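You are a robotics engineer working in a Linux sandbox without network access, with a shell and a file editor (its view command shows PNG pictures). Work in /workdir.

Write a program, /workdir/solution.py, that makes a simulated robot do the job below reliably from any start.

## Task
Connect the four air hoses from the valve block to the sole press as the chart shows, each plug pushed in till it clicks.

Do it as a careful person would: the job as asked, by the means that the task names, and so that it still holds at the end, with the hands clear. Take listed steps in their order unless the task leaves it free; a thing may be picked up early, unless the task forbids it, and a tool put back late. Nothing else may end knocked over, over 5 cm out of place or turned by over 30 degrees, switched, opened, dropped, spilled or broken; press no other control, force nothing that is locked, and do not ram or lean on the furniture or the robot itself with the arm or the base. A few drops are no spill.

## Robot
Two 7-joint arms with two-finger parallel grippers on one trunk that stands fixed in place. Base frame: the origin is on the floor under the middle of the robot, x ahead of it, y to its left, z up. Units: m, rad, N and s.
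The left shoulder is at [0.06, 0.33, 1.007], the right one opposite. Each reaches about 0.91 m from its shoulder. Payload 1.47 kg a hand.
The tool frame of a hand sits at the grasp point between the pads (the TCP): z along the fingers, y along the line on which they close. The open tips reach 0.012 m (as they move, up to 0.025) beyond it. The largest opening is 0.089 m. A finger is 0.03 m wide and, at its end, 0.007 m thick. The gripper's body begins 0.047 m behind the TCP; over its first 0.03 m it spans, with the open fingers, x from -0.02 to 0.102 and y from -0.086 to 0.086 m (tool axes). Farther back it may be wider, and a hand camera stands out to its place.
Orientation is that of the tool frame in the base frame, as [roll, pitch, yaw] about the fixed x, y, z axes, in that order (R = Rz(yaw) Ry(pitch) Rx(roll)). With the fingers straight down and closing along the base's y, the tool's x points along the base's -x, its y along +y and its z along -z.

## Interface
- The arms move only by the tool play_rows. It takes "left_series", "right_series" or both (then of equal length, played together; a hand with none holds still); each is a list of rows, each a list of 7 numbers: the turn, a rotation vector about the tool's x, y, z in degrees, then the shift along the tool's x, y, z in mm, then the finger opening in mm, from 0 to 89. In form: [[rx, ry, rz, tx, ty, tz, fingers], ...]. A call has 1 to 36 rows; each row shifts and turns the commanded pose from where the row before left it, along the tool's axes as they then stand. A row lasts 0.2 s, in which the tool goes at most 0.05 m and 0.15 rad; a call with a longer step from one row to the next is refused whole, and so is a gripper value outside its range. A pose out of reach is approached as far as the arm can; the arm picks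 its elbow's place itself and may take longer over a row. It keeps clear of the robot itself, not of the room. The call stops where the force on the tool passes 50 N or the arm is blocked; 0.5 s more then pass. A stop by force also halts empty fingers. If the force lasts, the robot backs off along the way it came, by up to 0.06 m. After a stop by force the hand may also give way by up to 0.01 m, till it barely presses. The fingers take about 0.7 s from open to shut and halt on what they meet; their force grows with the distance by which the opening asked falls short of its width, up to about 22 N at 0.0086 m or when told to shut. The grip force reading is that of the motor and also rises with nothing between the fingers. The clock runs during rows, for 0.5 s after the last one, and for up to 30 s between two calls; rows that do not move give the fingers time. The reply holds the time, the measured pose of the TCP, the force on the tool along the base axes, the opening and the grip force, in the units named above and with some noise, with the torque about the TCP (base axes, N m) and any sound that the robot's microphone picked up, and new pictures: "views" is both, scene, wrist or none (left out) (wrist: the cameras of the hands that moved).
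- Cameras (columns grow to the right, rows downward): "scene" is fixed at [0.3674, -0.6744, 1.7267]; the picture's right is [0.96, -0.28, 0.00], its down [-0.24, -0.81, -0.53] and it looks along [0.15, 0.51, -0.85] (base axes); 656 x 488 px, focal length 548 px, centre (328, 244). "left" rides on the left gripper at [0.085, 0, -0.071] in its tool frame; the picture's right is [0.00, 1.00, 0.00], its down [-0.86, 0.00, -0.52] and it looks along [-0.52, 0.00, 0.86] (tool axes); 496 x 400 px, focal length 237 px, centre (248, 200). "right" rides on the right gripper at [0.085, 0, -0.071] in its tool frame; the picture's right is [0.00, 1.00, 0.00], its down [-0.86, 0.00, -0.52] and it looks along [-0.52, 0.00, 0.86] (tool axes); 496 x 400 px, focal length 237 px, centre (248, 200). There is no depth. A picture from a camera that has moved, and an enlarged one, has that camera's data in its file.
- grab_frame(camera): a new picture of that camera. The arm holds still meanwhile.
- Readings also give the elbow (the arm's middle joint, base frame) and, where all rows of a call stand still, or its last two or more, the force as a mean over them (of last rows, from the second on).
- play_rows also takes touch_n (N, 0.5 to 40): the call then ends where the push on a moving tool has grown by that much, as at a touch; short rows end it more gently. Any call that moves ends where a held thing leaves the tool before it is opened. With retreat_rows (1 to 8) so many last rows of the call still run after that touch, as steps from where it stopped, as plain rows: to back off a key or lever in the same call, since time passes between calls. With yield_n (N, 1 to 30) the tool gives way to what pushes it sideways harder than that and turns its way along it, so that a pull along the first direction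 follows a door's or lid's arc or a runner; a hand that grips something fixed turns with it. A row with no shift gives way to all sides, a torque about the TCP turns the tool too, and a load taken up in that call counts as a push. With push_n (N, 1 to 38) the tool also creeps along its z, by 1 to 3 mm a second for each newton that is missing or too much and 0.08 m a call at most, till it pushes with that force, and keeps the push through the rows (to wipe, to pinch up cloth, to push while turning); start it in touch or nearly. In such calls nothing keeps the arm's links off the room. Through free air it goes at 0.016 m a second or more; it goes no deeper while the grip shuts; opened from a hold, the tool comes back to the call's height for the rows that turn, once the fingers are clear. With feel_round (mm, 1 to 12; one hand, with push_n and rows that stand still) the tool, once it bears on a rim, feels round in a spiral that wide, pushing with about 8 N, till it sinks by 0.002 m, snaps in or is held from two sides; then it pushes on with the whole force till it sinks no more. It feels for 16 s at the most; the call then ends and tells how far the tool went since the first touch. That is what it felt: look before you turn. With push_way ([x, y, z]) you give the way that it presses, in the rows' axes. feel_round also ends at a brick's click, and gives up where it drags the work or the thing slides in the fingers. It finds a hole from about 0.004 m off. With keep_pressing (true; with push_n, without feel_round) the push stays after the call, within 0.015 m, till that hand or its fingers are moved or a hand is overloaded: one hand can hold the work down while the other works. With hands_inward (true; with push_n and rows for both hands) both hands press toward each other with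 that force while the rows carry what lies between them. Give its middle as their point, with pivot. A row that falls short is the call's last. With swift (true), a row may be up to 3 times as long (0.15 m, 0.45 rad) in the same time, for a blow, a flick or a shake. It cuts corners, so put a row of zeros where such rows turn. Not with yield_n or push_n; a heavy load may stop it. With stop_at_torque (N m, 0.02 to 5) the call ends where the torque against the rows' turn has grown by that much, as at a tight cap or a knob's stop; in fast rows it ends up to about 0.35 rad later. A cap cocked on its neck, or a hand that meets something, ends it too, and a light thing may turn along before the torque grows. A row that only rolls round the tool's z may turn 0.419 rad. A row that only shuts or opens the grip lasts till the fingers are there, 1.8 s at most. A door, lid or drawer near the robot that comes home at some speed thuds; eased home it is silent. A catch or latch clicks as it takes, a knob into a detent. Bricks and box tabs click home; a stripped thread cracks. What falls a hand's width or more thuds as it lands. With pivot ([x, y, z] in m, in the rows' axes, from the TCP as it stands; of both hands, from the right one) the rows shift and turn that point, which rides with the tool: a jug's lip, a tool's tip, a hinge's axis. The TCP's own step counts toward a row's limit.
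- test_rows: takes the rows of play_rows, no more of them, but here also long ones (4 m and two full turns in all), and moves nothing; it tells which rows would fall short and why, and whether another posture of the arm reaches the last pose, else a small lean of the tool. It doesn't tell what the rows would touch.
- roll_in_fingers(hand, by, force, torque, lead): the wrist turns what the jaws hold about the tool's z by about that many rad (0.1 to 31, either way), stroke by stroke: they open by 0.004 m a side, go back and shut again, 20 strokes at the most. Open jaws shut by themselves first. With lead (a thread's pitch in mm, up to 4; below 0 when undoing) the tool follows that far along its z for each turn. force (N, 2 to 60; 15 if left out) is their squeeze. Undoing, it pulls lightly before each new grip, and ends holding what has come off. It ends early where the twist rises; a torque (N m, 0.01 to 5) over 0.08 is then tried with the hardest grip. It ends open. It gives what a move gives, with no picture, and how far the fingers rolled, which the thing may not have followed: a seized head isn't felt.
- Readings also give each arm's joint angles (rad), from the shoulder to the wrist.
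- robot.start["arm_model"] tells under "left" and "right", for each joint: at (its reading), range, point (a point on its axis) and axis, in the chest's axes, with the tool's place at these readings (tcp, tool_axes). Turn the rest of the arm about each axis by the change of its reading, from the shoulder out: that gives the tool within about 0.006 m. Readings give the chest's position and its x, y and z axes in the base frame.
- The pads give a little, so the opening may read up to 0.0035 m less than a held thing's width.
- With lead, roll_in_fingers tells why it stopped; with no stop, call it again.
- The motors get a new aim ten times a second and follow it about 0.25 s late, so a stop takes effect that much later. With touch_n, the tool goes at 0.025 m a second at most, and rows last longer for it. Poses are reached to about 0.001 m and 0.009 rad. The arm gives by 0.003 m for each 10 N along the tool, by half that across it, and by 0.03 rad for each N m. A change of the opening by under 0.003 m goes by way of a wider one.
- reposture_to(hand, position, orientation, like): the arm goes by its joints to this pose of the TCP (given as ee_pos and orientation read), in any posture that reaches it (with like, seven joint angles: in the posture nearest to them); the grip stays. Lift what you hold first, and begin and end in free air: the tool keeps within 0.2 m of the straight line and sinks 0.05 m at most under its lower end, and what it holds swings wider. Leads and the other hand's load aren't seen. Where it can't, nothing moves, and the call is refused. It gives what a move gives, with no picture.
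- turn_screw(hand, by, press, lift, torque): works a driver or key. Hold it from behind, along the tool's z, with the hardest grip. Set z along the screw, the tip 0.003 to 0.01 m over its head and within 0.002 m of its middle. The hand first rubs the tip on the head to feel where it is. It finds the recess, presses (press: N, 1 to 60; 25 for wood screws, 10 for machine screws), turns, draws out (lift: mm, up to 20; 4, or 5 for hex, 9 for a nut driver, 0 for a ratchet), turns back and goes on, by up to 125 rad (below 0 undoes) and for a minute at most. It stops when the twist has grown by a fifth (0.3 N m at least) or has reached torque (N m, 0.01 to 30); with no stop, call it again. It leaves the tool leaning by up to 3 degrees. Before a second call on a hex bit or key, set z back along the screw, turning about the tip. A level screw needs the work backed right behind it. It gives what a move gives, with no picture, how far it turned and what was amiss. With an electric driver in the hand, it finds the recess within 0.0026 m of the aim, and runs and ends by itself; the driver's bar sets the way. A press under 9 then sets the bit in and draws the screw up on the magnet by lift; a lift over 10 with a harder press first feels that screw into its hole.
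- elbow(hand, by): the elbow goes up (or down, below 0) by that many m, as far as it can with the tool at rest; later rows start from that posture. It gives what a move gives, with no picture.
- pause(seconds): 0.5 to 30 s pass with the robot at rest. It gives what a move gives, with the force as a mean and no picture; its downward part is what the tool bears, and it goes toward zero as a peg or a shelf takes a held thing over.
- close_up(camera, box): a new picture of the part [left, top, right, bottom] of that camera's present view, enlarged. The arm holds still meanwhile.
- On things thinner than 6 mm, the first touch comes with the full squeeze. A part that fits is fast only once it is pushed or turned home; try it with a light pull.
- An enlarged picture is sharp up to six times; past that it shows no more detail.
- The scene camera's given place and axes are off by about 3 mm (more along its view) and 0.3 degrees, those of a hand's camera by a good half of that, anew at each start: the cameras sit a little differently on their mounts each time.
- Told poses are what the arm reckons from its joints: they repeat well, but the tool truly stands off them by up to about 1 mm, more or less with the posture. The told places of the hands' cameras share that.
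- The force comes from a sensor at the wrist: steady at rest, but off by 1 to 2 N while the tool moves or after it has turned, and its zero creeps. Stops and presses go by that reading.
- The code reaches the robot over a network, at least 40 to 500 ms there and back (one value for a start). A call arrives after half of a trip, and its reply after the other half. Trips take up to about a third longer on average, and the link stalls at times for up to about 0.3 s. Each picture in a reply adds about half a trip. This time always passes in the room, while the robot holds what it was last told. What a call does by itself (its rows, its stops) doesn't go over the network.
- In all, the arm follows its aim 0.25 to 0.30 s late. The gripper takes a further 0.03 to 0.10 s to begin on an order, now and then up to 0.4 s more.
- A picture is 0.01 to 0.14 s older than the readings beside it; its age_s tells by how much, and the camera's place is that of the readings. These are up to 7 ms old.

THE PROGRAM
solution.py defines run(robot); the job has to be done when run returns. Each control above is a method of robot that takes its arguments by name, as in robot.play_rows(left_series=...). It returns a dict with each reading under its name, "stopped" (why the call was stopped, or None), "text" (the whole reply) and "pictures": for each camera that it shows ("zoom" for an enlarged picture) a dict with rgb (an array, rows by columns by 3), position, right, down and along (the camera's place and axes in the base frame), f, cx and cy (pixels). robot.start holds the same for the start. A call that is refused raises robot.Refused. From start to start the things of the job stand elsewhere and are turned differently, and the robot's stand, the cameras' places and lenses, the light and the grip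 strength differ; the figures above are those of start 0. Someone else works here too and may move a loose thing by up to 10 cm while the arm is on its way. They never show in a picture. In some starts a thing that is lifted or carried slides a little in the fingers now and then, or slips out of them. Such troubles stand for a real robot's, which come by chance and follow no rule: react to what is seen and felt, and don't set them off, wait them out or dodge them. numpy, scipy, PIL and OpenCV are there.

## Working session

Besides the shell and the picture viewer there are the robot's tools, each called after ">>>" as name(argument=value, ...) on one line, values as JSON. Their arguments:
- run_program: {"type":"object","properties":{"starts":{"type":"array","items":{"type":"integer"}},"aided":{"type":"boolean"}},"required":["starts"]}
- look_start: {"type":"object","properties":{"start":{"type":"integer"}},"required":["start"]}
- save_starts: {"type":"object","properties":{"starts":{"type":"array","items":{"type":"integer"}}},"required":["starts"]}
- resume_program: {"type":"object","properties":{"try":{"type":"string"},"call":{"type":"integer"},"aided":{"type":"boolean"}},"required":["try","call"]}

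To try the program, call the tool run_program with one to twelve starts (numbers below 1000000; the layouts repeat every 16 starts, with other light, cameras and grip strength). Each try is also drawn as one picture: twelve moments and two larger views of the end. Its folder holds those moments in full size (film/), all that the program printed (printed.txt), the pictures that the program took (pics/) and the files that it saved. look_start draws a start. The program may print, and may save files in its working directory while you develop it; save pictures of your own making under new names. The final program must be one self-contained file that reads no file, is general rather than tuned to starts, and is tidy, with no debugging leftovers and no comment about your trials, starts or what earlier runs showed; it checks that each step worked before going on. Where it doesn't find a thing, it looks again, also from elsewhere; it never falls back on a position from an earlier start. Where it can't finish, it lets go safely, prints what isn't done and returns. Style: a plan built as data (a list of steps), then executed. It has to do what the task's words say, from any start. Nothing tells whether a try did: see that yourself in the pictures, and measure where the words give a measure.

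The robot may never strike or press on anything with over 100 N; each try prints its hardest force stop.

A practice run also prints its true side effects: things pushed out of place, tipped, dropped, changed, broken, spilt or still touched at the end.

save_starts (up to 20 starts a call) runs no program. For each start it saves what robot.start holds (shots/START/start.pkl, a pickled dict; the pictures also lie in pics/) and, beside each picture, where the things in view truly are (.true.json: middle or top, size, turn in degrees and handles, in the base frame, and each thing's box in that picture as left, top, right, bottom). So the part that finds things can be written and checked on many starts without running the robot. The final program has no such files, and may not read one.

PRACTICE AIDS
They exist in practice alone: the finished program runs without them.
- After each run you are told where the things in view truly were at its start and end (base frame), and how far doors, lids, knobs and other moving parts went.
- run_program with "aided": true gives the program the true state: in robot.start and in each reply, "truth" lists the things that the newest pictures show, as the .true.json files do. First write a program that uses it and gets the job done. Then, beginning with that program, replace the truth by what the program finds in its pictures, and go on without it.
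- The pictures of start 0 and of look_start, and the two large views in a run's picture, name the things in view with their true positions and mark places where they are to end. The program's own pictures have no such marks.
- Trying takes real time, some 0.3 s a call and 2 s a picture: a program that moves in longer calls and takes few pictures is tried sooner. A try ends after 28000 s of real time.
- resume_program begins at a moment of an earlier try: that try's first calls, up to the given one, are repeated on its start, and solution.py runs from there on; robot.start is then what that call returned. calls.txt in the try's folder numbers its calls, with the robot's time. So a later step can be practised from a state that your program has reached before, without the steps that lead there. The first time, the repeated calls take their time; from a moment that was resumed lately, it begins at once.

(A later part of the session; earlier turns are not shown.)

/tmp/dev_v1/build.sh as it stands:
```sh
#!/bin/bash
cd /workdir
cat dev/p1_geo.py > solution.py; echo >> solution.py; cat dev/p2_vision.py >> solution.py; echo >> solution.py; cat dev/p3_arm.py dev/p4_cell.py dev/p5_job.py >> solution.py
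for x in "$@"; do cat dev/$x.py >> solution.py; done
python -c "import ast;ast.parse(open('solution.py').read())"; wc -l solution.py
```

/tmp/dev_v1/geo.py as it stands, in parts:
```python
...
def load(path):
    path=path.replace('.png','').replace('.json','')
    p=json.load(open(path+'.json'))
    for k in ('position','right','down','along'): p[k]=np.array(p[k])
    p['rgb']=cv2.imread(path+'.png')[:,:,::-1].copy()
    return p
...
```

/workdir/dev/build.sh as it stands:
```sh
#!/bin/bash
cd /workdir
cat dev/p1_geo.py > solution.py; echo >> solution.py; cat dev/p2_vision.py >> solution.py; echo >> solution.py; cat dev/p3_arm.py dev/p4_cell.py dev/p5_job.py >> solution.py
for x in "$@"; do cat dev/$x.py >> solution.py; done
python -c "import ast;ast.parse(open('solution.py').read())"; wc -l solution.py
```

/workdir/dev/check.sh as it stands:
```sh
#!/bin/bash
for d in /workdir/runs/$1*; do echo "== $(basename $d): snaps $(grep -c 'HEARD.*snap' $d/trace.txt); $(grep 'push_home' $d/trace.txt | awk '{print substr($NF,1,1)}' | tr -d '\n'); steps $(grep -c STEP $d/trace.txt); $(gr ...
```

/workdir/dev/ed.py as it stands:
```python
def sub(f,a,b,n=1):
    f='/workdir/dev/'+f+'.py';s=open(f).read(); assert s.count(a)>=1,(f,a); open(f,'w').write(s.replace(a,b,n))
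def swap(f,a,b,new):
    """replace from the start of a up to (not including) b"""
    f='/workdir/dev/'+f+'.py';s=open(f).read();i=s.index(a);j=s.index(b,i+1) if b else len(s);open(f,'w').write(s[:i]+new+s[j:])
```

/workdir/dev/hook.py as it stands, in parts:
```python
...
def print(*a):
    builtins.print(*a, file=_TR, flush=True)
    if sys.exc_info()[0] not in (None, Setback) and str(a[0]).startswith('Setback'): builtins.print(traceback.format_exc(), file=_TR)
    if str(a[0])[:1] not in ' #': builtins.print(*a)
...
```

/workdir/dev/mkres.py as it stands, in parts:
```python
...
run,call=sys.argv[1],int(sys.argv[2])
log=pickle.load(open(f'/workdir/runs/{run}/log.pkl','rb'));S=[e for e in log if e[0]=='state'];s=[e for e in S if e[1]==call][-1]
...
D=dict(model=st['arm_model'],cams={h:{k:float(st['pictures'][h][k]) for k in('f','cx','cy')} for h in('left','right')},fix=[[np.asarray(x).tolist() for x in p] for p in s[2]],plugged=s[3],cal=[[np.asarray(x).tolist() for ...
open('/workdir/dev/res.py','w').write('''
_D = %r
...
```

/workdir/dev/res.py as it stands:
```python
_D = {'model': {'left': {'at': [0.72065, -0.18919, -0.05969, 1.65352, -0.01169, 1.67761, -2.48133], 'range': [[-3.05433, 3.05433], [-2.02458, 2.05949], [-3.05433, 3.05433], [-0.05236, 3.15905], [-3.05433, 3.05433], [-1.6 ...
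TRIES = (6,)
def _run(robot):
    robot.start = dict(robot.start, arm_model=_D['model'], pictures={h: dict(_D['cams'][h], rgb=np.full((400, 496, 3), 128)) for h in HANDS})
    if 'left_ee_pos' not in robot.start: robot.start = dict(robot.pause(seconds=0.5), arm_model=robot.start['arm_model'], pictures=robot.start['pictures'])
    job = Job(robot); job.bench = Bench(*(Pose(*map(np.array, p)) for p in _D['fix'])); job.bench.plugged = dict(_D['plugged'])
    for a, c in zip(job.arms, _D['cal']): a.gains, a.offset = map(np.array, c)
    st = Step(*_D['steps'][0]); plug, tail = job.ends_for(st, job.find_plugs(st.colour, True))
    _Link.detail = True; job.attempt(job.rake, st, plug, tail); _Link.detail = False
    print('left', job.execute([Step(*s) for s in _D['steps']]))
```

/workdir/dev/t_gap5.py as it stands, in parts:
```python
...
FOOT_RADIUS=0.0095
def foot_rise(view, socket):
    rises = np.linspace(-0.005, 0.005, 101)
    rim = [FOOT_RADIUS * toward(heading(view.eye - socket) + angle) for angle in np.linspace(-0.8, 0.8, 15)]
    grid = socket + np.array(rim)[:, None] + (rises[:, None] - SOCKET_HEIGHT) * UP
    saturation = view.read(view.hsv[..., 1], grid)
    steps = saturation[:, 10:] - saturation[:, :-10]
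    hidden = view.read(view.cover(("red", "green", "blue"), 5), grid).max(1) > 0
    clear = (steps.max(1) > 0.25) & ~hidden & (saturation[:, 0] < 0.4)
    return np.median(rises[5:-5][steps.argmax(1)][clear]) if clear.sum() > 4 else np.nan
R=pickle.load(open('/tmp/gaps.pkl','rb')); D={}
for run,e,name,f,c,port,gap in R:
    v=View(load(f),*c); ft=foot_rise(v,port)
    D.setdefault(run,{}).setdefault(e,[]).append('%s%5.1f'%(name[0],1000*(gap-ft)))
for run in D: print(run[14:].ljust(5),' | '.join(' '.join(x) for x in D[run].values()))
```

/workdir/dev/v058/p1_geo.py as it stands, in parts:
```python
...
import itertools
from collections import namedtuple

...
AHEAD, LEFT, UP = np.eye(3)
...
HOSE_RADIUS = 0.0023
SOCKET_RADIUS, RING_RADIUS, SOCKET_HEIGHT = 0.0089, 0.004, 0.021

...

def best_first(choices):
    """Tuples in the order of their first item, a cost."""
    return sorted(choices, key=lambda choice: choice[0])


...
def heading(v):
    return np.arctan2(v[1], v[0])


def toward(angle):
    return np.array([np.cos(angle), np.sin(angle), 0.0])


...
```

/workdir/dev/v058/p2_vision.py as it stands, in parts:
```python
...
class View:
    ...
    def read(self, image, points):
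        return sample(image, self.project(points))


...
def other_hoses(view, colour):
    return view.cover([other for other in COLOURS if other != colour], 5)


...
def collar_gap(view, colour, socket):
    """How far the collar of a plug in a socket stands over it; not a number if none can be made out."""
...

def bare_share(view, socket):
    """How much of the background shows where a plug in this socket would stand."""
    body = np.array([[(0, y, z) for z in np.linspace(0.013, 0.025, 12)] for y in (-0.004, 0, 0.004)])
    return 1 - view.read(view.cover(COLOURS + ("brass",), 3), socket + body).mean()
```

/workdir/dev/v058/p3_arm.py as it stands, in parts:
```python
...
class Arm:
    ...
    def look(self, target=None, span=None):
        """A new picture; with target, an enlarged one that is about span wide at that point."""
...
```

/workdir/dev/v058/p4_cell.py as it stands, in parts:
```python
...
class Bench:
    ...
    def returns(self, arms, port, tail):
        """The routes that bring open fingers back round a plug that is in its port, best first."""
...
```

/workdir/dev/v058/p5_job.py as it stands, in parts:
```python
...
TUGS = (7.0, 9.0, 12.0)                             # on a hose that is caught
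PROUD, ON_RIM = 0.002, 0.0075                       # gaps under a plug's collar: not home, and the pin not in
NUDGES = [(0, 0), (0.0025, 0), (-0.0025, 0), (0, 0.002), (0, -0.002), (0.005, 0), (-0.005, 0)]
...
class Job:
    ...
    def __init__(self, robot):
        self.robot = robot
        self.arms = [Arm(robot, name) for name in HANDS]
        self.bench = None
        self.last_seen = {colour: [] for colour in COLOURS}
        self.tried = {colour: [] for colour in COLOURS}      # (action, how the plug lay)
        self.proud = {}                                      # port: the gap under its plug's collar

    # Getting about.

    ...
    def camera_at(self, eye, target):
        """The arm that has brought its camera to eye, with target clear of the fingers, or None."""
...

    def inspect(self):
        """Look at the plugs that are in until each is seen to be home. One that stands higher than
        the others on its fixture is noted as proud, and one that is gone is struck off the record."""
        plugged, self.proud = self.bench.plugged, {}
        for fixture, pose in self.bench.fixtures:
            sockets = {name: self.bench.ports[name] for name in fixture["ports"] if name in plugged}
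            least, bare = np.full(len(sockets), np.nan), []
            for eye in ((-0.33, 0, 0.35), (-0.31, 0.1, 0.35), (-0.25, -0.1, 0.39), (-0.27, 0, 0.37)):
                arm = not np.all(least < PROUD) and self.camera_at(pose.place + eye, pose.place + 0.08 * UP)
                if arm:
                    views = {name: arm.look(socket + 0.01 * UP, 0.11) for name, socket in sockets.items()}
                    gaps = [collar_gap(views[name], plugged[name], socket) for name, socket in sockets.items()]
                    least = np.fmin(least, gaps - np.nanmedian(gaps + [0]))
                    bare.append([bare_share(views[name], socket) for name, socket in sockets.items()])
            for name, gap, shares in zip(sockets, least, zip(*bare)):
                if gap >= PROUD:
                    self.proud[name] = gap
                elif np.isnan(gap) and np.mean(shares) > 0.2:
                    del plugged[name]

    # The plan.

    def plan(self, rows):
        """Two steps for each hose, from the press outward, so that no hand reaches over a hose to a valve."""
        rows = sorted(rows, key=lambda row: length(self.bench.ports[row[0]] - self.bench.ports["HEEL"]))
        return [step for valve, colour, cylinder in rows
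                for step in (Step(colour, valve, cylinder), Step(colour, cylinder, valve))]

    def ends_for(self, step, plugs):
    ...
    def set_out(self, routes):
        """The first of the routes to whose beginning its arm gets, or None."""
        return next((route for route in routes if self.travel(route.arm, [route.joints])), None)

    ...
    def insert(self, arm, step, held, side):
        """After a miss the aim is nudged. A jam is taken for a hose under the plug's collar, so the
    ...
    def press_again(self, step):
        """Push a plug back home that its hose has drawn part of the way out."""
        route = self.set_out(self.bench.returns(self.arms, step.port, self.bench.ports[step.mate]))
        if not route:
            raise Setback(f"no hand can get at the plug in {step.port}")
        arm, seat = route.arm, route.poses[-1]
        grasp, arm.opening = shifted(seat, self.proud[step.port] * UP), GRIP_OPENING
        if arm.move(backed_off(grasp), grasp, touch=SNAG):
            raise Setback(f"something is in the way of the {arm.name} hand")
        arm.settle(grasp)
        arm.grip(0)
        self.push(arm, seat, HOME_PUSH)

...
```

```bash
cd /workdir; python - <<'E'
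import sys; sys.path.insert(0,'dev')
from ed import *
sub('p1_geo','SOCKET_RADIUS, RING_RADIUS, SOCKET_HEIGHT = 0.0089, 0.004, 0.021','SOCKET_RADIUS, RING_RADIUS, FOOT_RADIUS, SOCKET_HEIGHT = 0.0089, 0.004, 0.0095, 0.02')
sub('p2_vision','def bare_share(','''def foot_rise(view, socket):
    """How much higher than expected a socket's foot shows; not a number if it is hidden."""
    rises = np.linspace(-0.005, 0.005, 101)
    rim = [FOOT_RADIUS * toward(heading(view.eye - socket) + angle) for angle in np.linspace(-0.8, 0.8, 15)]
    grid = socket + np.array(rim)[:, None] + (rises[:, None] - SOCKET_HEIGHT) * UP
    saturation = view.read(view.hsv[..., 1], grid)
    steps = saturation[:, 10:] - saturation[:, :-10]
    hidden = view.read(other_hoses(view, "yellow"), grid).any(1) | (saturation[:, 0] > 0.4)
    clear = (steps.max(1) > 0.25) & ~hidden
    return np.median(rises[5:-5][steps.argmax(1)][clear]) if clear.sum() > 4 else np.nan


def bare_share(''')
sub('p1_geo','def best_first(','''def known_median(values):
    """The median of those values that are numbers."""
    return np.nan if np.isnan(values).all() else np.nanmedian(values)


def best_first(''')
swap('p5_job','    def inspect(self):','    # The plan.','''    def inspect(self):
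        """Look at the plugs that are in until each is seen to be home. One that stands off its
        socket is noted as proud, and one that is gone is struck off the record."""
        plugged, self.proud = self.bench.plugged, {}
        for fixture, pose in self.bench.fixtures:
            sockets = {name: self.bench.ports[name] for name in fixture["ports"] if name in plugged}
            gaps, bare = {name: [] for name in sockets}, {name: [] for name in sockets}
            for eye in ((-0.33, 0, 0.35), (-0.31, 0.1, 0.35), (-0.25, -0.1, 0.39), (-0.27, 0, 0.37)):
                home = all(known_median(gaps[name]) < self.play[name] for name in sockets)
                arm = not home and self.camera_at(pose.place + eye, pose.place + 0.08 * UP)
                views = {name: arm.look(socket + 0.01 * UP, 0.11) for name, socket in sockets.items() if arm}
                feet = [foot_rise(view, sockets[name]) for name, view in views.items()]
                for (name, view), foot in zip(views.items(), np.nan_to_num(feet, nan=known_median(feet + [0]))):
                    gaps[name].append(collar_gap(view, plugged[name], sockets[name] + foot * UP))
                    bare[name].append(bare_share(view, sockets[name]))
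            for name in sockets:
                gap = known_median(gaps[name])
                if gap >= self.play[name]:
                    self.proud[name] = gap
                elif np.isnan(gap) and known_median(bare[name]) > 0.2:
                    del plugged[name]

''')
sub('p5_job','''        self.proud = {}                                      # port: the gap under its plug's collar
''','''        self.proud = {}                                      # port: the gap under its plug's collar
        self.play = defaultdict(lambda: PROUD / 2)           # port: the gap that passes there
''')
sub('p1_geo','from collections import namedtuple','from collections import defaultdict, namedtuple')
sub('p5_job','''        route = self.set_out(self.bench.returns(''','''        self.play[step.port] = PROUD
        route = self.set_out(self.bench.returns(''')
sub('p5_job','PROUD, ON_RIM = 0.002, 0.0075                       #','PROUD, ON_RIM = 0.0018, 0.0075                      #')
E
grep -n "def best_first" -B8 -A4 dev/p1_geo.py; python - <<'E'
import pickle
for r in ('058_start5038','058_start5045','058_start99'):
    L=pickle.load(open(f'/workdir/runs/{r}/log.pkl','rb')); print(r,[e[1] for e in L if e[0]=='state'][-1], open(f'/workdir/runs/{r}/calls.txt').read().split('\n')[-2])
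E
cat > dev/mkfin.py <<'E'
"""mkfin.py RUN : res.py that inspects and re-presses at the end of that try"""
import sys,pickle,subprocess
r=sys.argv[1]; L=pickle.load(open(f'/workdir/runs/{r}/log.pkl','rb'))
subprocess.run(['python','/workdir/dev/mkres.py',r,str([e[1] for e in L if e[0]=='state'][-1])])
s=open('/workdir/dev/res.py').read()
s=s.replace("    print('left'","    job.bench.plugged = {s[1]: s[0] for s in _D['steps']}\n    print('left'").replace('TRIES = (6,)','')
open('/workdir/dev/res.py','w').write(s)
E
python dev/mkfin.py 058_start5038; bash dev/build.sh hook res
```

```text
61-    """A step did not work; it may be tried again."""
62-
63-
64-def known_median(values):
65-    """The median of those values that are numbers."""
66-    return np.nan if np.isnan(values).all() else np.nanmedian(values)
67-
68-
69:def best_first(choices):
70-    """Tuples in the order of their first item, a cost."""
71-    return sorted(choices, key=lambda choice: choice[0])
72-
73-
058_start5038 508 617 1192.3 s reposture_to
058_start5045 428 529 1090.9 s reposture_to
058_start99 557 624 1301.5 s reposture_to
1855 solution.py
```

>>> resume_program(try="058_start5038", call=617)

```text
start 5038: the program ran to its end; ended at 1401 s after 108 calls; force stops 0; side effects: none; picture: runs/059_start5038/film.png
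truly, at the start (base frame, m): green air hose middle [0.471, 0.012, 0.743]; green hose plug middle [0.473, 0.277, 0.747], turned 91.0 degrees; green hose plug middle [0.402, -0.237, 0.747], turned -29.0 degrees; red air hose middle [0.516, 0.066, 0.743]; red hose plug middle [0.526, 0.262, 0.747], turned -129.0 degrees; red hose plug middle [0.497, -0.131, 0.748], turned -103.0 degrees; blue air hose middle [0.504, -0.192, 0.744]; blue hose plug middle [0.491, 0.103, 0.748], turned -93.0 degrees; blue hose plug middle [0.528, -0.489, 0.747], turned -171.0 degrees; yellow air hose middle [0.5, -0.185, 0.745]; yellow hose plug middle [0.523, 0.019, 0.747], turned -4.0 degrees; yellow hose plug middle [0.498, -0.39, 0.747], turned -143.0 degrees
truly, at the end (base frame, m): green air hose middle [0.683, -0.025, 0.867]; green hose plug middle [0.604, 0.19, 0.81], turned -60.0 degrees; green hose plug middle [0.75, -0.24, 0.826], turned -160.0 degrees; red air hose middle [0.607, 0.041, 0.871]; red hose plug middle [0.604, 0.14, 0.812], turned -69.0 degrees; red hose plug middle [0.66, -0.067, 0.826], turned -150.0 degrees; blue air hose middle [0.591, -0.161, 0.837]; blue hose plug middle [0.604, 0.09, 0.81], turned -20.0 degrees; blue hose plug middle [0.663, -0.383, 0.827], turned -129.0 degrees; yellow air hose middle [0.548, -0.089, 0.869]; yellow hose plug middle [0.604, 0.04, 0.81], turned -42.0 degrees; yellow hose plug middle [0.57, -0.24, 0.826], turned -118.0 degrees
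left []
calls 103 clock 1400.7 real 127
```

```bash
cd /workdir; grep -v "aim-pose" runs/059_start5038/trace.txt | cut -c1-150 | awk '/collar_gap/{printf "%s %s%s  ", ($1!=p?"\n"$1:""), substr($4,1,1), $6; p=$1; next}{print "\n"$0}' | grep -v "^$"; python dev/mkfin.py 058_start5045; bash dev/build.sh hook res
```

```text
#5 g-0.0003   r0.0006   b0.0011   y0.0030  
   #5 REFUSED reposture_to it found no way there; nothing moved
#10 g-0.0001   r0.0008   b0.0013   y0.0035  
#15 g-0.0002   r0.0011   b0.0011   y0.0026  
#20 g0.0001   r0.0006   b0.0010   y0.0029  
   #21 REFUSED reposture_to it found no way there; nothing moved
   #21 REFUSED reposture_to it found no way there; nothing moved
#26 g-0.0008   y0.0010   r-0.0004   b0.0011  
#31 g-0.0002   y0.0005   r-0.0003   b0.0008  
#36 g-0.0003   y0.0006   r0.0001   b0.0013  
  #36 t=1231 inspect -> None
  #37 t=1236 returns -> [R(left c0.6 l45 s170), R(right c0.6 l45 s170), R(left c0.7 l45 s180), R(right c0.7 l45 s180)]
   #42 grip left 0 [0.5836 0.0429 0.8239] w 0.014 27.9 q [ 0.49  0.43 -0.01  2.04 -1.98  0.23 -0.94]
  #51 t=1268 push -> False
  #51 t=1268 press_again [yellow, 4, OUTER] -> None
   #52 grip left 0.024 [0.5829 0.0428 0.8194] w 0.0239 0.0 q [ 0.48  0.44 -0.01  2.04 -1.99  0.23 -0.92]
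  #55 t=1284 returns -> [R(right c0.1 l45 s200), R(right c0.2 l45 s210), R(right c0.2 l45 s210), R(right c0.2 l45 s200)]
   #60 grip right 0 [ 0.6442 -0.3903  0.8356] w 0.014 28.4 q [-0.24  0.38  0.14  2.1   1.76  0.29  1.  ]
  #70 t=1319 push -> False
  #70 t=1319 press_again [blue, TOE, 3] -> None
   #71 grip right 0.024 [ 0.6443 -0.3902  0.8334] w 0.0239 0.1 q [-0.24  0.38  0.14  2.1   1.77  0.29  0.99]
  #74 t=1335 returns -> [R(left c0.1 l45 s180), R(right c0.1 l45 s180), R(left c0.2 l45 s180), R(left c0.3 l45 s170)]
   #79 grip left 0 [0.5834 0.0889 0.8217] w 0.0151 27.8 q [ 0.48  0.38 -0.04  2.13 -1.88  0.31 -0.92]
  #87 t=1367 push -> False
  #87 t=1367 press_again [blue, 3, TOE] -> None
   #88 grip left 0.024 [0.582  0.0893 0.8195] w 0.0237 0.0 q [ 0.48  0.38 -0.04  2.13 -1.89  0.31 -0.9 ]
#96 g-0.0001   r0.0008   b-0.0001   y-0.0001  
   #97 REFUSED reposture_to it found no way there; nothing moved
   #97 REFUSED reposture_to it found no way there; nothing moved
#102 g-0.0007   y0.0006   r-0.0003   b-0.0001  
  #102 t=1396 inspect -> None
left []
calls 103 clock 1400.7 real 127
1855 solution.py
```

>>> resume_program(try="058_start5045", call=529)

```text
start 5045: the program ran to its end; ended at 1110 s after 13 calls; force stops 0; side effects: none; picture: runs/060_start5045/film.png
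truly, at the start (base frame, m): green air hose middle [0.349, 0.234, 0.743]; green hose plug middle [0.372, 0.501, 0.747], turned -8.0 degrees; green hose plug middle [0.327, -0.033, 0.747], turned -3.0 degrees; red air hose middle [0.453, 0.248, 0.743]; red hose plug middle [0.463, 0.446, 0.747], turned -146.0 degrees; red hose plug middle [0.445, 0.051, 0.747], turned -123.0 degrees; blue air hose middle [0.399, 0.152, 0.743]; blue hose plug middle [0.414, 0.45, 0.747], turned 167.0 degrees; blue hose plug middle [0.383, -0.145, 0.747], turned 168.0 degrees; yellow air hose middle [0.465, 0.001, 0.743]; yellow hose plug middle [0.487, 0.208, 0.747], turned -143.0 degrees; yellow hose plug middle [0.442, -0.205, 0.747], turned -156.0 degrees
truly, at the end (base frame, m): green air hose middle [0.634, 0.177, 0.878]; green hose plug middle [0.554, 0.389, 0.81], turned -50.0 degrees; green hose plug middle [0.701, -0.039, 0.827], turned 173.0 degrees; red air hose middle [0.622, 0.246, 0.883]; red hose plug middle [0.554, 0.34, 0.81], turned -40.0 degrees; red hose plug middle [0.61, 0.132, 0.827], turned -99.0 degrees; blue air hose middle [0.608, 0.053, 0.846]; blue hose plug middle [0.554, 0.29, 0.81], turned -40.0 degrees; blue hose plug middle [0.614, -0.183, 0.826], turned -134.0 degrees; yellow air hose middle [0.513, 0.092, 0.813]; yellow hose plug middle [0.554, 0.239, 0.811], turned -43.0 degrees; yellow hose plug middle [0.519, -0.039, 0.828], turned -107.0 degrees
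left []
calls 12 clock 1109.4 real 12
```

```bash
cd /workdir; python - <<'E'
import sys; sys.path.insert(0,'dev')
from ed import *
sub('p5_job','defaultdict(lambda: PROUD / 2)           # port: the gap that passes there','defaultdict(lambda: SNUG)                # port: the gap that passes there')
sub('p5_job',"PROUD, ON_RIM = 0.0018, 0.0075                      # gaps under a plug's collar: not home, and the pin not in","SNUG, PROUD, ON_RIM = 0.0007, 0.0018, 0.0075        # gaps under a plug's collar: home, not home, pin not in")
E
bash dev/build.sh hook
```

```text
1845 solution.py
```

>>> run_program(starts=[206,222,202,204,210,211,205,207,212,214,215,217])

```text
start 206: the program ran to its end; ended at 1014 s after 554 calls; force stops 0; side effects: none; picture: runs/061_start206/film.png
truly, at the start (base frame, m): green air hose middle [0.471, 0.012, 0.743]; green hose plug middle [0.473, 0.277, 0.747], turned 91.0 degrees; green hose plug middle [0.402, -0.237, 0.747], turned -29.0 degrees; red air hose middle [0.516, 0.066, 0.743]; red hose plug middle [0.526, 0.262, 0.747], turned -129.0 degrees; red hose plug middle [0.497, -0.131, 0.748], turned -103.0 degrees; blue air hose middle [0.504, -0.192, 0.744]; blue hose plug middle [0.491, 0.103, 0.748], turned -93.0 degrees; blue hose plug middle [0.528, -0.489, 0.747], turned -171.0 degrees; yellow air hose middle [0.5, -0.185, 0.745]; yellow hose plug middle [0.523, 0.019, 0.747], turned -4.0 degrees; yellow hose plug middle [0.498, -0.39, 0.747], turned -143.0 degrees
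truly, at the end (base frame, m): green air hose middle [0.683, -0.024, 0.872]; green hose plug middle [0.604, 0.19, 0.81], turned -60.0 degrees; green hose plug middle [0.75, -0.24, 0.826], turned -161.0 degrees; red air hose middle [0.65, 0.037, 0.841]; red hose plug middle [0.604, 0.14, 0.81], turned -75.0 degrees; red hose plug middle [0.66, -0.068, 0.827], turned -93.0 degrees; blue air hose middle [0.601, -0.161, 0.837]; blue hose plug middle [0.604, 0.089, 0.81], turned -71.0 degrees; blue hose plug middle [0.664, -0.383, 0.826], turned -126.0 degrees; yellow air hose middle [0.623, -0.112, 0.849]; yellow hose plug middle [0.605, 0.04, 0.81], turned -22.0 degrees; yellow hose plug middle [0.57, -0.24, 0.826], turned -138.0 degrees
Setback: the red hose is caught.
All four hoses are connected.
calls 553 clock 1013.9 real 976

start 222: the program ran to its end; ended at 1789 s after 788 calls; force stops 0; side effects: none; picture: runs/061_start222/film.png
truly, at the start (base frame, m): green air hose middle [0.471, 0.012, 0.743]; green hose plug middle [0.473, 0.277, 0.747], turned 91.0 degrees; green hose plug middle [0.402, -0.238, 0.747], turned -29.0 degrees; red air hose middle [0.516, 0.065, 0.743]; red hose plug middle [0.526, 0.262, 0.747], turned -129.0 degrees; red hose plug middle [0.497, -0.131, 0.748], turned -103.0 degrees; blue air hose middle [0.504, -0.192, 0.744]; blue hose plug middle [0.491, 0.103, 0.748], turned -93.0 degrees; blue hose plug middle [0.528, -0.489, 0.747], turned -171.0 degrees; yellow air hose middle [0.5, -0.185, 0.745]; yellow hose plug middle [0.523, 0.018, 0.747], turned -4.0 degrees; yellow hose plug middle [0.498, -0.39, 0.747], turned -143.0 degrees
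truly, at the end (base frame, m): green air hose middle [0.681, -0.023, 0.88]; green hose plug middle [0.604, 0.19, 0.81], turned -61.0 degrees; green hose plug middle [0.75, -0.24, 0.826], turned -159.0 degrees; red air hose middle [0.669, 0.038, 0.889]; red hose plug middle [0.604, 0.14, 0.81], turned -60.0 degrees; red hose plug middle [0.659, -0.066, 0.827], turned 66.0 degrees; blue air hose middle [0.648, -0.141, 0.837]; blue hose plug middle [0.604, 0.09, 0.81], turned 61.0 degrees; blue hose plug middle [0.664, -0.383, 0.826], turned -133.0 degrees; yellow air hose middle [0.575, -0.091, 0.818]; yellow hose plug middle [0.604, 0.04, 0.81], turned -37.0 degrees; yellow hose plug middle [0.57, -0.239, 0.827], turned -130.0 degrees
Setback: stopped in row 3 (right hand): the held thing left the tool; the commanded pose is now the measured one.
All four hoses are connected.
calls 780 clock 1788.9 real 1382

start 202: the program ran to its end; ended at 998 s after 543 calls; force stops 0; side effects: none; picture: runs/061_start202/film.png
truly, at the start (base frame, m): green air hose middle [0.511, -0.036, 0.744]; green hose plug middle [0.488, 0.231, 0.747], turned 97.0 degrees; green hose plug middle [0.553, -0.3, 0.747], turned 27.0 degrees; red air hose middle [0.584, 0.066, 0.743]; red hose plug middle [0.601, 0.263, 0.747], turned -148.0 degrees; red hose plug middle [0.569, -0.131, 0.747], turned -125.0 degrees; blue air hose middle [0.531, -0.255, 0.745]; blue hose plug middle [0.47, 0.036, 0.747], turned 178.0 degrees; blue hose plug middle [0.586, -0.546, 0.747], turned 37.0 degrees; yellow air hose middle [0.53, -0.254, 0.749]; yellow hose plug middle [0.526, -0.048, 0.747], turned 179.0 degrees; yellow hose plug middle [0.557, -0.46, 0.747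], turned 7.0 degrees
truly, at the end (base frame, m): green air hose middle [0.707, -0.031, 0.862]; green hose plug middle [0.654, 0.189, 0.81], turned 130.0 degrees; green hose plug middle [0.8, -0.24, 0.826], turned 30.0 degrees; red air hose middle [0.656, 0.018, 0.841]; red hose plug middle [0.654, 0.14, 0.81], turned -60.0 degrees; red hose plug middle [0.71, -0.067, 0.826], turned -150.0 degrees; blue air hose middle [0.67, -0.149, 0.859]; blue hose plug middle [0.654, 0.09, 0.811], turned -70.0 degrees; blue hose plug middle [0.714, -0.383, 0.826], turned -11.0 degrees; yellow air hose middle [0.673, -0.107, 0.856]; yellow hose plug middle [0.654, 0.039, 0.81], turned 160.0 degrees; yellow hose plug middle [0.62, -0.24, 0.826], turned 19.0 degrees
Setback: the right fingers shut on nothing.
All four hoses are connected.
calls 543 clock 997.8 real 967

start 204: the program ran to its end; ended at 789 s after 439 calls; force stops 0; side effects: none; picture: runs/061_start204/film.png
truly, at the start (base frame, m): green air hose middle [0.441, 0.008, 0.744]; green hose plug middle [0.469, 0.272, 0.747], turned -41.0 degrees; green hose plug middle [0.358, -0.242, 0.747], turned -92.0 degrees; red air hose middle [0.546, 0.305, 0.743]; red hose plug middle [0.578, 0.5, 0.747], turned -152.0 degrees; red hose plug middle [0.515, 0.109, 0.747], turned -130.0 degrees; blue air hose middle [0.424, -0.047, 0.743]; blue hose plug middle [0.438, 0.249, 0.747], turned 178.0 degrees; blue hose plug middle [0.412, -0.341, 0.747], turned 161.0 degrees; yellow air hose middle [0.476, -0.119, 0.743]; yellow hose plug middle [0.474, 0.089, 0.747], turned -136.0 degrees; yellow hose plug middle [0.476, -0.326, 0.747], turned -150.0 degrees
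truly, at the end (base frame, m): green air hose middle [0.651, 0.118, 0.868]; green hose plug middle [0.604, 0.339, 0.81], turned 120.0 degrees; green hose plug middle [0.749, -0.089, 0.828], turned 139.0 degrees; red air hose middle [0.618, 0.195, 0.859]; red hose plug middle [0.604, 0.29, 0.81], turned -40.0 degrees; red hose plug middle [0.66, 0.083, 0.826], turned -90.0 degrees; blue air hose middle [0.599, -0.006, 0.849]; blue hose plug middle [0.604, 0.239, 0.81], turned 9.0 degrees; blue hose plug middle [0.664, -0.233, 0.826], turned -139.0 degrees; yellow air hose middle [0.621, 0.049, 0.877]; yellow hose plug middle [0.604, 0.19, 0.81], turned -60.0 degrees; yellow hose plug middle [0.57, -0.09, 0.826], turned -120.0 degrees
All four hoses are connected.
calls 436 clock 789.4 real 790

start 210: the program ran to its end; ended at 758 s after 413 calls; force stops 0; side effects: none; picture: runs/061_start210/film.png
truly, at the start (base frame, m): green air hose middle [0.374, 0.172, 0.744]; green hose plug middle [0.416, 0.435, 0.747], turned -150.0 degrees; green hose plug middle [0.33, -0.09, 0.747], turned 24.0 degrees; red air hose middle [0.466, 0.222, 0.743]; red hose plug middle [0.464, 0.42, 0.747], turned -142.0 degrees; red hose plug middle [0.469, 0.024, 0.747], turned -120.0 degrees; blue air hose middle [0.379, -0.054, 0.743]; blue hose plug middle [0.407, 0.24, 0.748], turned -105.0 degrees; blue hose plug middle [0.37, -0.351, 0.747], turned -170.0 degrees; yellow air hose middle [0.414, -0.219, 0.743]; yellow hose plug middle [0.403, -0.011, 0.747], turned -134.0 degrees; yellow hose plug middle [0.423, -0.426, 0.747], turned -147.0 degrees
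truly, at the end (base frame, m): green air hose middle [0.609, 0.12, 0.861]; green hose plug middle [0.554, 0.339, 0.81], turned -30.0 degrees; green hose plug middle [0.7, -0.09, 0.826], turned 142.0 degrees; red air hose middle [0.541, 0.173, 0.859]; red hose plug middle [0.554, 0.29, 0.81], turned -44.0 degrees; red hose plug middle [0.61, 0.083, 0.826], turned -113.0 degrees; blue air hose middle [0.545, -0.009, 0.84]; blue hose plug middle [0.554, 0.239, 0.81], turned -51.0 degrees; blue hose plug middle [0.613, -0.232, 0.827], turned -138.0 degrees; yellow air hose middle [0.52, 0.046, 0.835]; yellow hose plug middle [0.554, 0.19, 0.81], turned -81.0 degrees; yellow hose plug middle [0.52, -0.09, 0.826], turned -113.0 degrees
All four hoses are connected.
calls 411 clock 757.6 real 746

start 211: the program ran to its end; ended at 911 s after 513 calls; force stops 0; side effects: none; picture: runs/061_start211/film.png
truly, at the start (base frame, m): green air hose middle [0.5, 0.262, 0.747]; green hose plug middle [0.458, 0.513, 0.747], turned 1.0 degrees; green hose plug middle [0.411, 0.11, 0.747], turned 83.0 degrees; red air hose middle [0.567, 0.292, 0.743]; red hose plug middle [0.566, 0.49, 0.747], turned -147.0 degrees; red hose plug middle [0.567, 0.094, 0.747], turned -146.0 degrees; blue air hose middle [0.479, 0.117, 0.743]; blue hose plug middle [0.509, 0.412, 0.748], turned -102.0 degrees; blue hose plug middle [0.455, -0.18, 0.747], turned 175.0 degrees; yellow air hose middle [0.574, 0.025, 0.743]; yellow hose plug middle [0.579, 0.233, 0.747], turned -148.0 degrees; yellow hose plug middle [0.569, -0.183, 0.747], turned -157.0 degrees
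truly, at the end (base frame, m): green air hose middle [0.704, 0.172, 0.859]; green hose plug middle [0.654, 0.389, 0.81], turned 117.0 degrees; green hose plug middle [0.8, -0.04, 0.826], turned -20.0 degrees; red air hose middle [0.643, 0.226, 0.866]; red hose plug middle [0.654, 0.34, 0.81], turned -49.0 degrees; red hose plug middle [0.71, 0.133, 0.826], turned -159.0 degrees; blue air hose middle [0.642, 0.044, 0.843]; blue hose plug middle [0.654, 0.289, 0.811], turned -41.0 degrees; blue hose plug middle [0.713, -0.182, 0.828], turned -127.0 degrees; yellow air hose middle [0.601, 0.091, 0.832]; yellow hose plug middle [0.654, 0.239, 0.811], turned -109.0 degrees; yellow hose plug middle [0.62, -0.04, 0.828], turned -108.0 degrees
Setback: the left fingers shut on nothing.
Setback: something is in the way of the right hand.
Setback: something is in the way of the right hand.
All four hoses are connected.
calls 507 clock 910.8 real 946

start 205: the program ran to its end; ended at 3402 s after 1465 calls; force stops 0; side effects: none; picture: runs/061_start205/film.png
truly, at the start (base frame, m): green air hose middle [0.49, 0.058, 0.744]; green hose plug middle [0.47, 0.323, 0.747], turned -27.0 degrees; green hose plug middle [0.508, -0.207, 0.747], turned 125.0 degrees; red air hose middle [0.485, 0.326, 0.743]; red hose plug middle [0.457, 0.522, 0.747], turned -135.0 degrees; red hose plug middle [0.514, 0.13, 0.747], turned -124.0 degrees; blue air hose middle [0.441, 0.085, 0.743]; blue hose plug middle [0.434, 0.383, 0.747], turned 174.0 degrees; blue hose plug middle [0.447, -0.213, 0.747], turned 175.0 degrees; yellow air hose middle [0.521, -0.153, 0.743]; yellow hose plug middle [0.46, 0.042, 0.747], turned -126.0 degrees; yellow hose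 plug middle [0.552, -0.358, 0.747], turned -146.0 degrees
truly, at the end (base frame, m): green air hose middle [0.623, 0.072, 0.812]; green hose plug middle [0.632, 0.26, 0.777], turned 131.0 degrees; green hose plug middle [0.749, -0.04, 0.828], turned 34.0 degrees; red air hose middle [0.613, 0.209, 0.849]; red hose plug middle [0.604, 0.339, 0.811], turned -71.0 degrees; red hose plug middle [0.66, 0.133, 0.826], turned -129.0 degrees; blue air hose middle [0.645, 0.049, 0.83]; blue hose plug middle [0.604, 0.29, 0.81], turned -40.0 degrees; blue hose plug middle [0.664, -0.183, 0.826], turned -144.0 degrees; yellow air hose middle [0.571, 0.079, 0.825]; yellow hose plug middle [0.604, 0.238, 0.811], turned -127.0 degrees; yellow hose plug middle [0.569, -0.039, 0.827], turned -114.0 degrees
Setback: the right fingers shut on nothing.
Setback: no hand can get at the loose end of the green hose.
Setback: no hand can get at the loose end of the green hose.
Setback: no hand can get at the loose end of the green hose.
Setback: no hand can get at the loose end of the green hose.
Setback: no hand can get at the loose end of the green hose.
Setback: no hand can get at the loose end of the green hose.
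Setback: no hand can get at the loose end of the green hose.
Setback: no hand can get at the loose end of the green hose.
Setback: no hand can get at the loose end of the green hose.
Setback: no hand can get at the loose end of the green hose.
Setback: no hand can get at the loose end of the green hose.
Setback: no hand can get at the loose end of the green hose.
Setback: no hand can get at the loose end of the green hose.
Setback: no hand can get at the loose end of the green hose.
Setback: no hand can get at the loose end of the green hose.
Setback: no hand can get at the loose end of the green hose.
Setback: no hand can get at the loose end of the green hose.
Not done: green to 1.
calls 1454 clock 3401.3 real 2632

start 207: the program ran to its end; ended at 717 s after 396 calls; force stops 0; side effects: none; picture: runs/061_start207/film.png
truly, at the start (base frame, m): green air hose middle [0.4, 0.018, 0.743]; green hose plug middle [0.404, 0.285, 0.747], turned -4.0 degrees; green hose plug middle [0.398, -0.25, 0.747], turned 1.0 degrees; red air hose middle [0.495, 0.069, 0.743]; red hose plug middle [0.491, 0.267, 0.747], turned 99.0 degrees; red hose plug middle [0.496, -0.129, 0.747], turned 172.0 degrees; blue air hose middle [0.483, -0.151, 0.747]; blue hose plug middle [0.436, 0.142, 0.747], turned 171.0 degrees; blue hose plug middle [0.513, -0.446, 0.747], turned 116.0 degrees; yellow air hose middle [0.477, -0.211, 0.748]; yellow hose plug middle [0.478, -0.007, 0.748], turned -82.0 degrees; yellow hose plug middle [0.461, -0.417, 0.747], turned -168.0 degrees
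truly, at the end (base frame, m): green air hose middle [0.683, 0.027, 0.877]; green hose plug middle [0.604, 0.24, 0.81], turned -44.0 degrees; green hose plug middle [0.75, -0.19, 0.826], turned -161.0 degrees; red air hose middle [0.677, 0.087, 0.876]; red hose plug middle [0.604, 0.19, 0.81], turned -50.0 degrees; red hose plug middle [0.66, -0.017, 0.826], turned 149.0 degrees; blue air hose middle [0.594, -0.112, 0.859]; blue hose plug middle [0.604, 0.138, 0.811], turned 38.0 degrees; blue hose plug middle [0.663, -0.332, 0.828], turned 160.0 degrees; yellow air hose middle [0.57, -0.051, 0.836]; yellow hose plug middle [0.604, 0.09, 0.81], turned -71.0 degrees; yellow hose plug middle [0.57, -0.19, 0.826], turned -130.0 degrees
Setback: another hose lies against the yellow plug.
All four hoses are connected.
calls 395 clock 717.3 real 678

start 212: the program ran to its end; ended at 804 s after 436 calls; force stops 0; side effects: none; picture: runs/061_start212/film.png
truly, at the start (base frame, m): green air hose middle [0.482, 0.152, 0.743]; green hose plug middle [0.453, 0.418, 0.747], turned -31.0 degrees; green hose plug middle [0.516, -0.112, 0.747], turned -11.0 degrees; red air hose middle [0.519, 0.236, 0.743]; red hose plug middle [0.519, 0.434, 0.747], turned -141.0 degrees; red hose plug middle [0.521, 0.038, 0.747], turned -119.0 degrees; blue air hose middle [0.446, 0.0, 0.743]; blue hose plug middle [0.448, 0.298, 0.747], turned 173.0 degrees; blue hose plug middle [0.444, -0.298, 0.747], turned 13.0 degrees; yellow air hose middle [0.489, -0.237, 0.747]; yellow hose plug middle [0.575, -0.051, 0.763], turned 155.0 degrees; yellow hose plug middle [0.44, -0.436, 0.747], turned -139.0 degrees
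truly, at the end (base frame, m): green air hose middle [0.671, 0.074, 0.875]; green hose plug middle [0.604, 0.289, 0.811], turned -43.0 degrees; green hose plug middle [0.75, -0.14, 0.826], turned -159.0 degrees; red air hose middle [0.635, 0.131, 0.872]; red hose plug middle [0.604, 0.24, 0.81], turned -51.0 degrees; red hose plug middle [0.66, 0.032, 0.827], turned -150.0 degrees; blue air hose middle [0.648, -0.051, 0.851]; blue hose plug middle [0.604, 0.19, 0.811], turned -50.0 degrees; blue hose plug middle [0.664, -0.283, 0.826], turned -144.0 degrees; yellow air hose middle [0.626, -0.011, 0.854]; yellow hose plug middle [0.604, 0.14, 0.81], turned -50.0 degrees; yellow hose plug middle [0.57, -0.14, 0.826], turned -171.0 degrees
All four hoses are connected.
calls 431 clock 803.8 real 758

start 214: the program ran to its end; ended at 655 s after 381 calls; force stops 0; side effects: none; picture: runs/061_start214/film.png
truly, at the start (base frame, m): green air hose middle [0.435, 0.008, 0.743]; green hose plug middle [0.444, 0.275, 0.747], turned -5.0 degrees; green hose plug middle [0.428, -0.26, 0.747], turned 0.0 degrees; red air hose middle [0.586, 0.244, 0.743]; red hose plug middle [0.604, 0.441, 0.747], turned -148.0 degrees; red hose plug middle [0.569, 0.047, 0.747], turned -126.0 degrees; blue air hose middle [0.484, -0.055, 0.743]; blue hose plug middle [0.498, 0.242, 0.747], turned 168.0 degrees; blue hose plug middle [0.47, -0.353, 0.747], turned 168.0 degrees; yellow air hose middle [0.54, -0.252, 0.743]; yellow hose plug middle [0.523, -0.045, 0.747], turned -132.0 degrees; yellow hose plug middle [0.555, -0.46, 0.747], turned -146.0 degrees
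truly, at the end (base frame, m): green air hose middle [0.733, 0.079, 0.869]; green hose plug middle [0.654, 0.29, 0.81], turned 69.0 degrees; green hose plug middle [0.8, -0.14, 0.826], turned -158.0 degrees; red air hose middle [0.721, 0.139, 0.85]; red hose plug middle [0.654, 0.24, 0.81], turned -59.0 degrees; red hose plug middle [0.71, 0.033, 0.826], turned -151.0 degrees; blue air hose middle [0.645, -0.058, 0.841]; blue hose plug middle [0.654, 0.189, 0.811], turned 0.0 degrees; blue hose plug middle [0.714, -0.283, 0.826], turned -139.0 degrees; yellow air hose middle [0.675, 0.0, 0.881]; yellow hose plug middle [0.654, 0.14, 0.81], turned -82.0 degrees; yellow hose plug middle [0.621, -0.14, 0.827], turned -120.0 degrees
All four hoses are connected.
calls 376 clock 654.9 real 664

start 215: the program ran to its end; ended at 831 s after 466 calls; force stops 0; side effects: none; picture: runs/061_start215/film.png
truly, at the start (base frame, m): green air hose middle [0.492, 0.117, 0.744]; green hose plug middle [0.543, 0.377, 0.747], turned 148.0 degrees; green hose plug middle [0.385, -0.127, 0.747], turned -42.0 degrees; red air hose middle [0.485, 0.102, 0.743]; red hose plug middle [0.518, 0.297, 0.747], turned -152.0 degrees; red hose plug middle [0.453, -0.093, 0.747], turned -136.0 degrees; blue air hose middle [0.435, -0.064, 0.743]; blue hose plug middle [0.445, 0.234, 0.747], turned 167.0 degrees; blue hose plug middle [0.426, -0.362, 0.747], turned 157.0 degrees; yellow air hose middle [0.47, -0.291, 0.744]; yellow hose plug middle [0.342, -0.133, 0.747], turned 0.0 degrees; yellow hose plug middle [0.532, -0.484, 0.747], turned -170.0 degrees
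truly, at the end (base frame, m): green air hose middle [0.664, 0.071, 0.857]; green hose plug middle [0.604, 0.289, 0.81], turned -51.0 degrees; green hose plug middle [0.75, -0.14, 0.826], turned 110.0 degrees; red air hose middle [0.591, 0.124, 0.878]; red hose plug middle [0.604, 0.24, 0.81], turned -51.0 degrees; red hose plug middle [0.66, 0.033, 0.826], turned -100.0 degrees; blue air hose middle [0.595, -0.059, 0.849]; blue hose plug middle [0.604, 0.189, 0.81], turned -59.0 degrees; blue hose plug middle [0.664, -0.283, 0.826], turned -139.0 degrees; yellow air hose middle [0.575, 0.001, 0.86]; yellow hose plug middle [0.604, 0.14, 0.81], turned 129.0 degrees; yellow hose plug middle [0.57, -0.14, 0.826], turned -92.0 degrees
Setback: the red plug doesn't lie as it was seen.
All four hoses are connected.
calls 461 clock 830.6 real 749

start 217: the program ran to its end; ended at 631 s after 364 calls; force stops 0; side effects: none; picture: runs/061_start217/film.png
truly, at the start (base frame, m): green air hose middle [0.42, 0.153, 0.743]; green hose plug middle [0.44, 0.415, 0.747], turned -4.0 degrees; green hose plug middle [0.382, -0.105, 0.747], turned 19.0 degrees; red air hose middle [0.502, 0.153, 0.743]; red hose plug middle [0.499, 0.35, 0.747], turned -142.0 degrees; red hose plug middle [0.507, -0.045, 0.747], turned -119.0 degrees; blue air hose middle [0.414, -0.13, 0.743]; blue hose plug middle [0.398, 0.162, 0.747], turned -126.0 degrees; blue hose plug middle [0.42, -0.426, 0.747], turned -159.0 degrees; yellow air hose middle [0.512, -0.22, 0.743]; yellow hose plug middle [0.465, -0.017, 0.747], turned -124.0 degrees; yellow hose plug middle [0.558, -0.422, 0.747], turned -137.0 degrees
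truly, at the end (base frame, m): green air hose middle [0.681, 0.077, 0.881]; green hose plug middle [0.604, 0.29, 0.81], turned -49.0 degrees; green hose plug middle [0.75, -0.14, 0.826], turned -159.0 degrees; red air hose middle [0.675, 0.139, 0.887]; red hose plug middle [0.604, 0.24, 0.81], turned -51.0 degrees; red hose plug middle [0.66, 0.033, 0.826], turned 150.0 degrees; blue air hose middle [0.591, -0.057, 0.837]; blue hose plug middle [0.604, 0.189, 0.811], turned 49.0 degrees; blue hose plug middle [0.664, -0.282, 0.827], turned -129.0 degrees; yellow air hose middle [0.605, 0.004, 0.896]; yellow hose plug middle [0.604, 0.14, 0.81], turned -80.0 degrees; yellow hose plug middle [0.57, -0.14, 0.826], turned -120.0 degrees
All four hoses are connected.
calls 359 clock 631.2 real 621
```

```bash
cd /workdir; bash dev/check.sh 061; grep -c press_again runs/061*/trace.txt | tr '\n' ' '; cat dev/story.sh; bash dev/story.sh 061_start205 400 | awk '/STEP .*green/{f=1} f' | head -90 | cut -c1-190
```

```text
== 061_start202: snaps 8; hhhhhhhh; steps 19; 
== 061_start204: snaps 8; hhhhhhhh; steps 13; 
== 061_start205: snaps 7; hhhhhhmh; steps 37; 
== 061_start206: snaps 8; hhhhhhhh; steps 14; 
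== 061_start207: snaps 8; hhhhhhhh; steps 10; 
== 061_start210: snaps 8; hhhhhhhh; steps 12; 
== 061_start211: snaps 8; hhhhhhhh; steps 13; 
== 061_start212: snaps 8; hhhhhhhh; steps 12; 
== 061_start214: snaps 8; hhhhhhhh; steps 9; 
== 061_start215: snaps 8; hhhhhhhh; steps 12; 
== 061_start217: snaps 8; hhhhhhhh; steps 8; 
== 061_start222: snaps 9; hhhhhhhhh; steps 18;    #374 play_rows stopped in row 10 (right hand): the force on the tool changed by as much as was asked; the commanded pose now lies on the row's line, as far along as the tool got HEARD pop, thud [] 
runs/061_start202/trace.txt:0 runs/061_start204/trace.txt:0 runs/061_start205/trace.txt:1 runs/061_start206/trace.txt:2 runs/061_start207/trace.txt:0 runs/061_start210/trace.txt:0 runs/061_start211/trace.txt:0 runs/061_start212/trace.txt:0 runs/061_start214/trace.txt:0 runs/061_start215/trace.txt:0 runs/061_start217/trace.txt:0 runs/061_start222/trace.txt:3 #!/bin/bash
# story.sh RUN [lines]: steps, finds and actions of a try
grep -E "STEP|Setback|find_plugs|(tow|lay_aside|rake|draw_out|plug_in) -> True|limit|Error|HEARD (thud|pop)|Not done" /workdir/runs/$1/trace.txt | sed -E 's/ +/ /g; s/ t=[0-9]+//; s/ room 1.000//g; s/find_plugs //' | cut -c1-170 | uniq -f1 | head -${2:-60}
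#264 STEP ('green', 'INNER', '1')
 #266 green -> [P([0.5362 0.3157 0.7477] z=[-0.809 0.588 0. ]), P([ 0.5324 -0.1124 0.7477] z=[-0.174 -0.985 0. ])]
 #268 green -> [P([0.5364 0.3156 0.7477] z=[-0.809 0.588 0. ]), P([ 0.5324 -0.1123 0.7477] z=[-0.105 -0.995 0. ])]
#268 STEP ('green', 'INNER', '1')
 #276 green -> [P([0.5341 0.3179 0.7541] z=[-0.777 0.415 -0.473]), P([ 0.53 -0.1203 0.7532] z=[-0.167 -0.968 -0.185])]
Setback: the right fingers shut on nothing.
 #295 green -> [P([0.5367 0.3157 0.7477] z=[-0.848 0.53 0. ]), P([ 0.5324 -0.1122 0.7477] z=[-0.105 -0.995 0. ])]
#295 STEP ('green', 'INNER', '1')
 #303 green -> [P([0.5343 0.3183 0.7537] z=[-0.783 0.411 -0.467]), P([ 0.5296 -0.1202 0.753 ] z=[-0.173 -0.963 -0.207])]
 #319 lay_aside -> True
 #331 green -> [P([ 0.4158 -0.17 0.7477] z=[-0.559 -0.829 0. ])]
#331 STEP ('green', '1', 'INNER')
 #338 green -> [P([ 0.4157 -0.1701 0.7477] z=[-0.559 -0.829 0. ])]
#345 STEP ('green', '1', 'INNER')
 #371 green -> [P([ 0.4123 -0.1737 0.7487] z=[-0.587 -0.809 0.029])]
 #389 draw_out -> True
 #400 green -> [P([ 0.4172 -0.1756 0.7477] z=[-0.309 -0.951 0. ])]
#400 STEP ('green', '1', 'INNER')
 #426 green -> [P([ 0.4149 -0.1809 0.7485] z=[-0.35 -0.936 0.027])]
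 #440 lay_aside -> True
 #440 tow -> True
 #451 green -> [P([ 0.4181 -0.1748 0.7477] z=[-0.375 -0.927 0. ])]
#451 STEP ('green', '1', 'INNER')
 #477 green -> [P([ 0.4156 -0.1794 0.749 ] z=[-0.443 -0.896 0.033])]
 #495 draw_out -> True
 #506 green -> [P([ 0.4235 -0.1751 0.7477] z=[-0.559 -0.829 0. ])]
#506 STEP ('green', '1', 'INNER')
 #532 green -> [P([ 0.4202 -0.1789 0.7497] z=[-0.586 -0.809 0.038])]
 #546 lay_aside -> True
 #546 tow -> True
 #557 green -> [P([ 0.4291 -0.1759 0.7477] z=[-0.438 -0.899 0. ])]
#557 STEP ('green', '1', 'INNER')
 #583 green -> [P([ 0.4261 -0.18 0.7491] z=[-0.5 -0.865 0.033])]
 #601 draw_out -> True
 #612 green -> [P([ 0.4307 -0.1877 0.7477] z=[-0.242 -0.97 0. ])]
#612 STEP ('green', '1', 'INNER')
 #638 green -> [P([ 0.4286 -0.1926 0.7488] z=[-0.311 -0.95 0.03 ])]
 #652 lay_aside -> True
 #652 tow -> True
 #663 green -> [P([ 0.4194 -0.1798 0.7477] z=[-0.438 -0.899 0. ])]
#663 STEP ('green', '1', 'INNER')
 #689 green -> [P([ 0.4161 -0.1842 0.7486] z=[-0.495 -0.868 0.034])]
 #706 draw_out -> True
 #717 green -> [P([ 0.4369 -0.1889 0.7477] z=[-0.438 -0.899 0. ])]
#717 STEP ('green', '1', 'INNER')
 #743 green -> [P([ 0.434 -0.1935 0.7487] z=[-0.45 -0.893 0.027])]
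 #757 lay_aside -> True
 #757 tow -> True
#761 STEP ('green', 'INNER', '1')
 #787 green -> [P([ 0.4236 -0.1904 0.7485] z=[-0.45 -0.892 0.037])]
 #838 plug_in -> True
#879 STEP ('green', '1', 'INNER')
 #905 green -> []
 #925 draw_out -> True
#929 STEP ('green', '1', 'INNER')
 #951 green -> []
Setback: no hand can get at the loose end of the green hose.
#958 STEP ('green', '1', 'INNER')
 #980 green -> []
Setback: no hand can get at the loose end of the green hose.
#987 STEP ('green', '1', 'INNER')
 #1009 green -> []
Setback: no hand can get at the loose end of the green hose.
#1016 STEP ('green', '1', 'INNER')
 #1035 green -> [P([0.6326 0.2579 0.7805] z=[ 0.264 0.687 -0.676])]
Setback: no hand can get at the loose end of the green hose.
#1042 STEP ('green', '1', 'INNER')
 #1062 green -> [P([0.6324 0.258 0.7804] z=[ 0.266 0.692 -0.671])]
Setback: no hand can get at the loose end of the green hose.
#1085 STEP ('green', '1', 'INNER')
 #1108 green -> []
Setback: no hand can get at the loose end of the green hose.
#1115 STEP ('green', '1', 'INNER')
 #1137 green -> []
Setback: no hand can get at the loose end of the green hose.
#1144 STEP ('green', '1', 'INNER')
 #1166 green -> []
Setback: no hand can get at the loose end of the green hose.
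#1173 STEP ('green', '1', 'INNER')
 #1195 green -> []
Setback: no hand can get at the loose end of the green hose.
#1202 STEP ('green', '1', 'INNER')
 #1224 green -> []
Setback: no hand can get at the loose end of the green hose.
#1231 STEP ('green', '1', 'INNER')
 #1253 green -> []
Setback: no hand can get at the loose end of the green hose.
#1271 STEP ('green', '1', 'INNER')
 #1293 green -> []
Setback: no hand can get at the loose end of the green hose.
```

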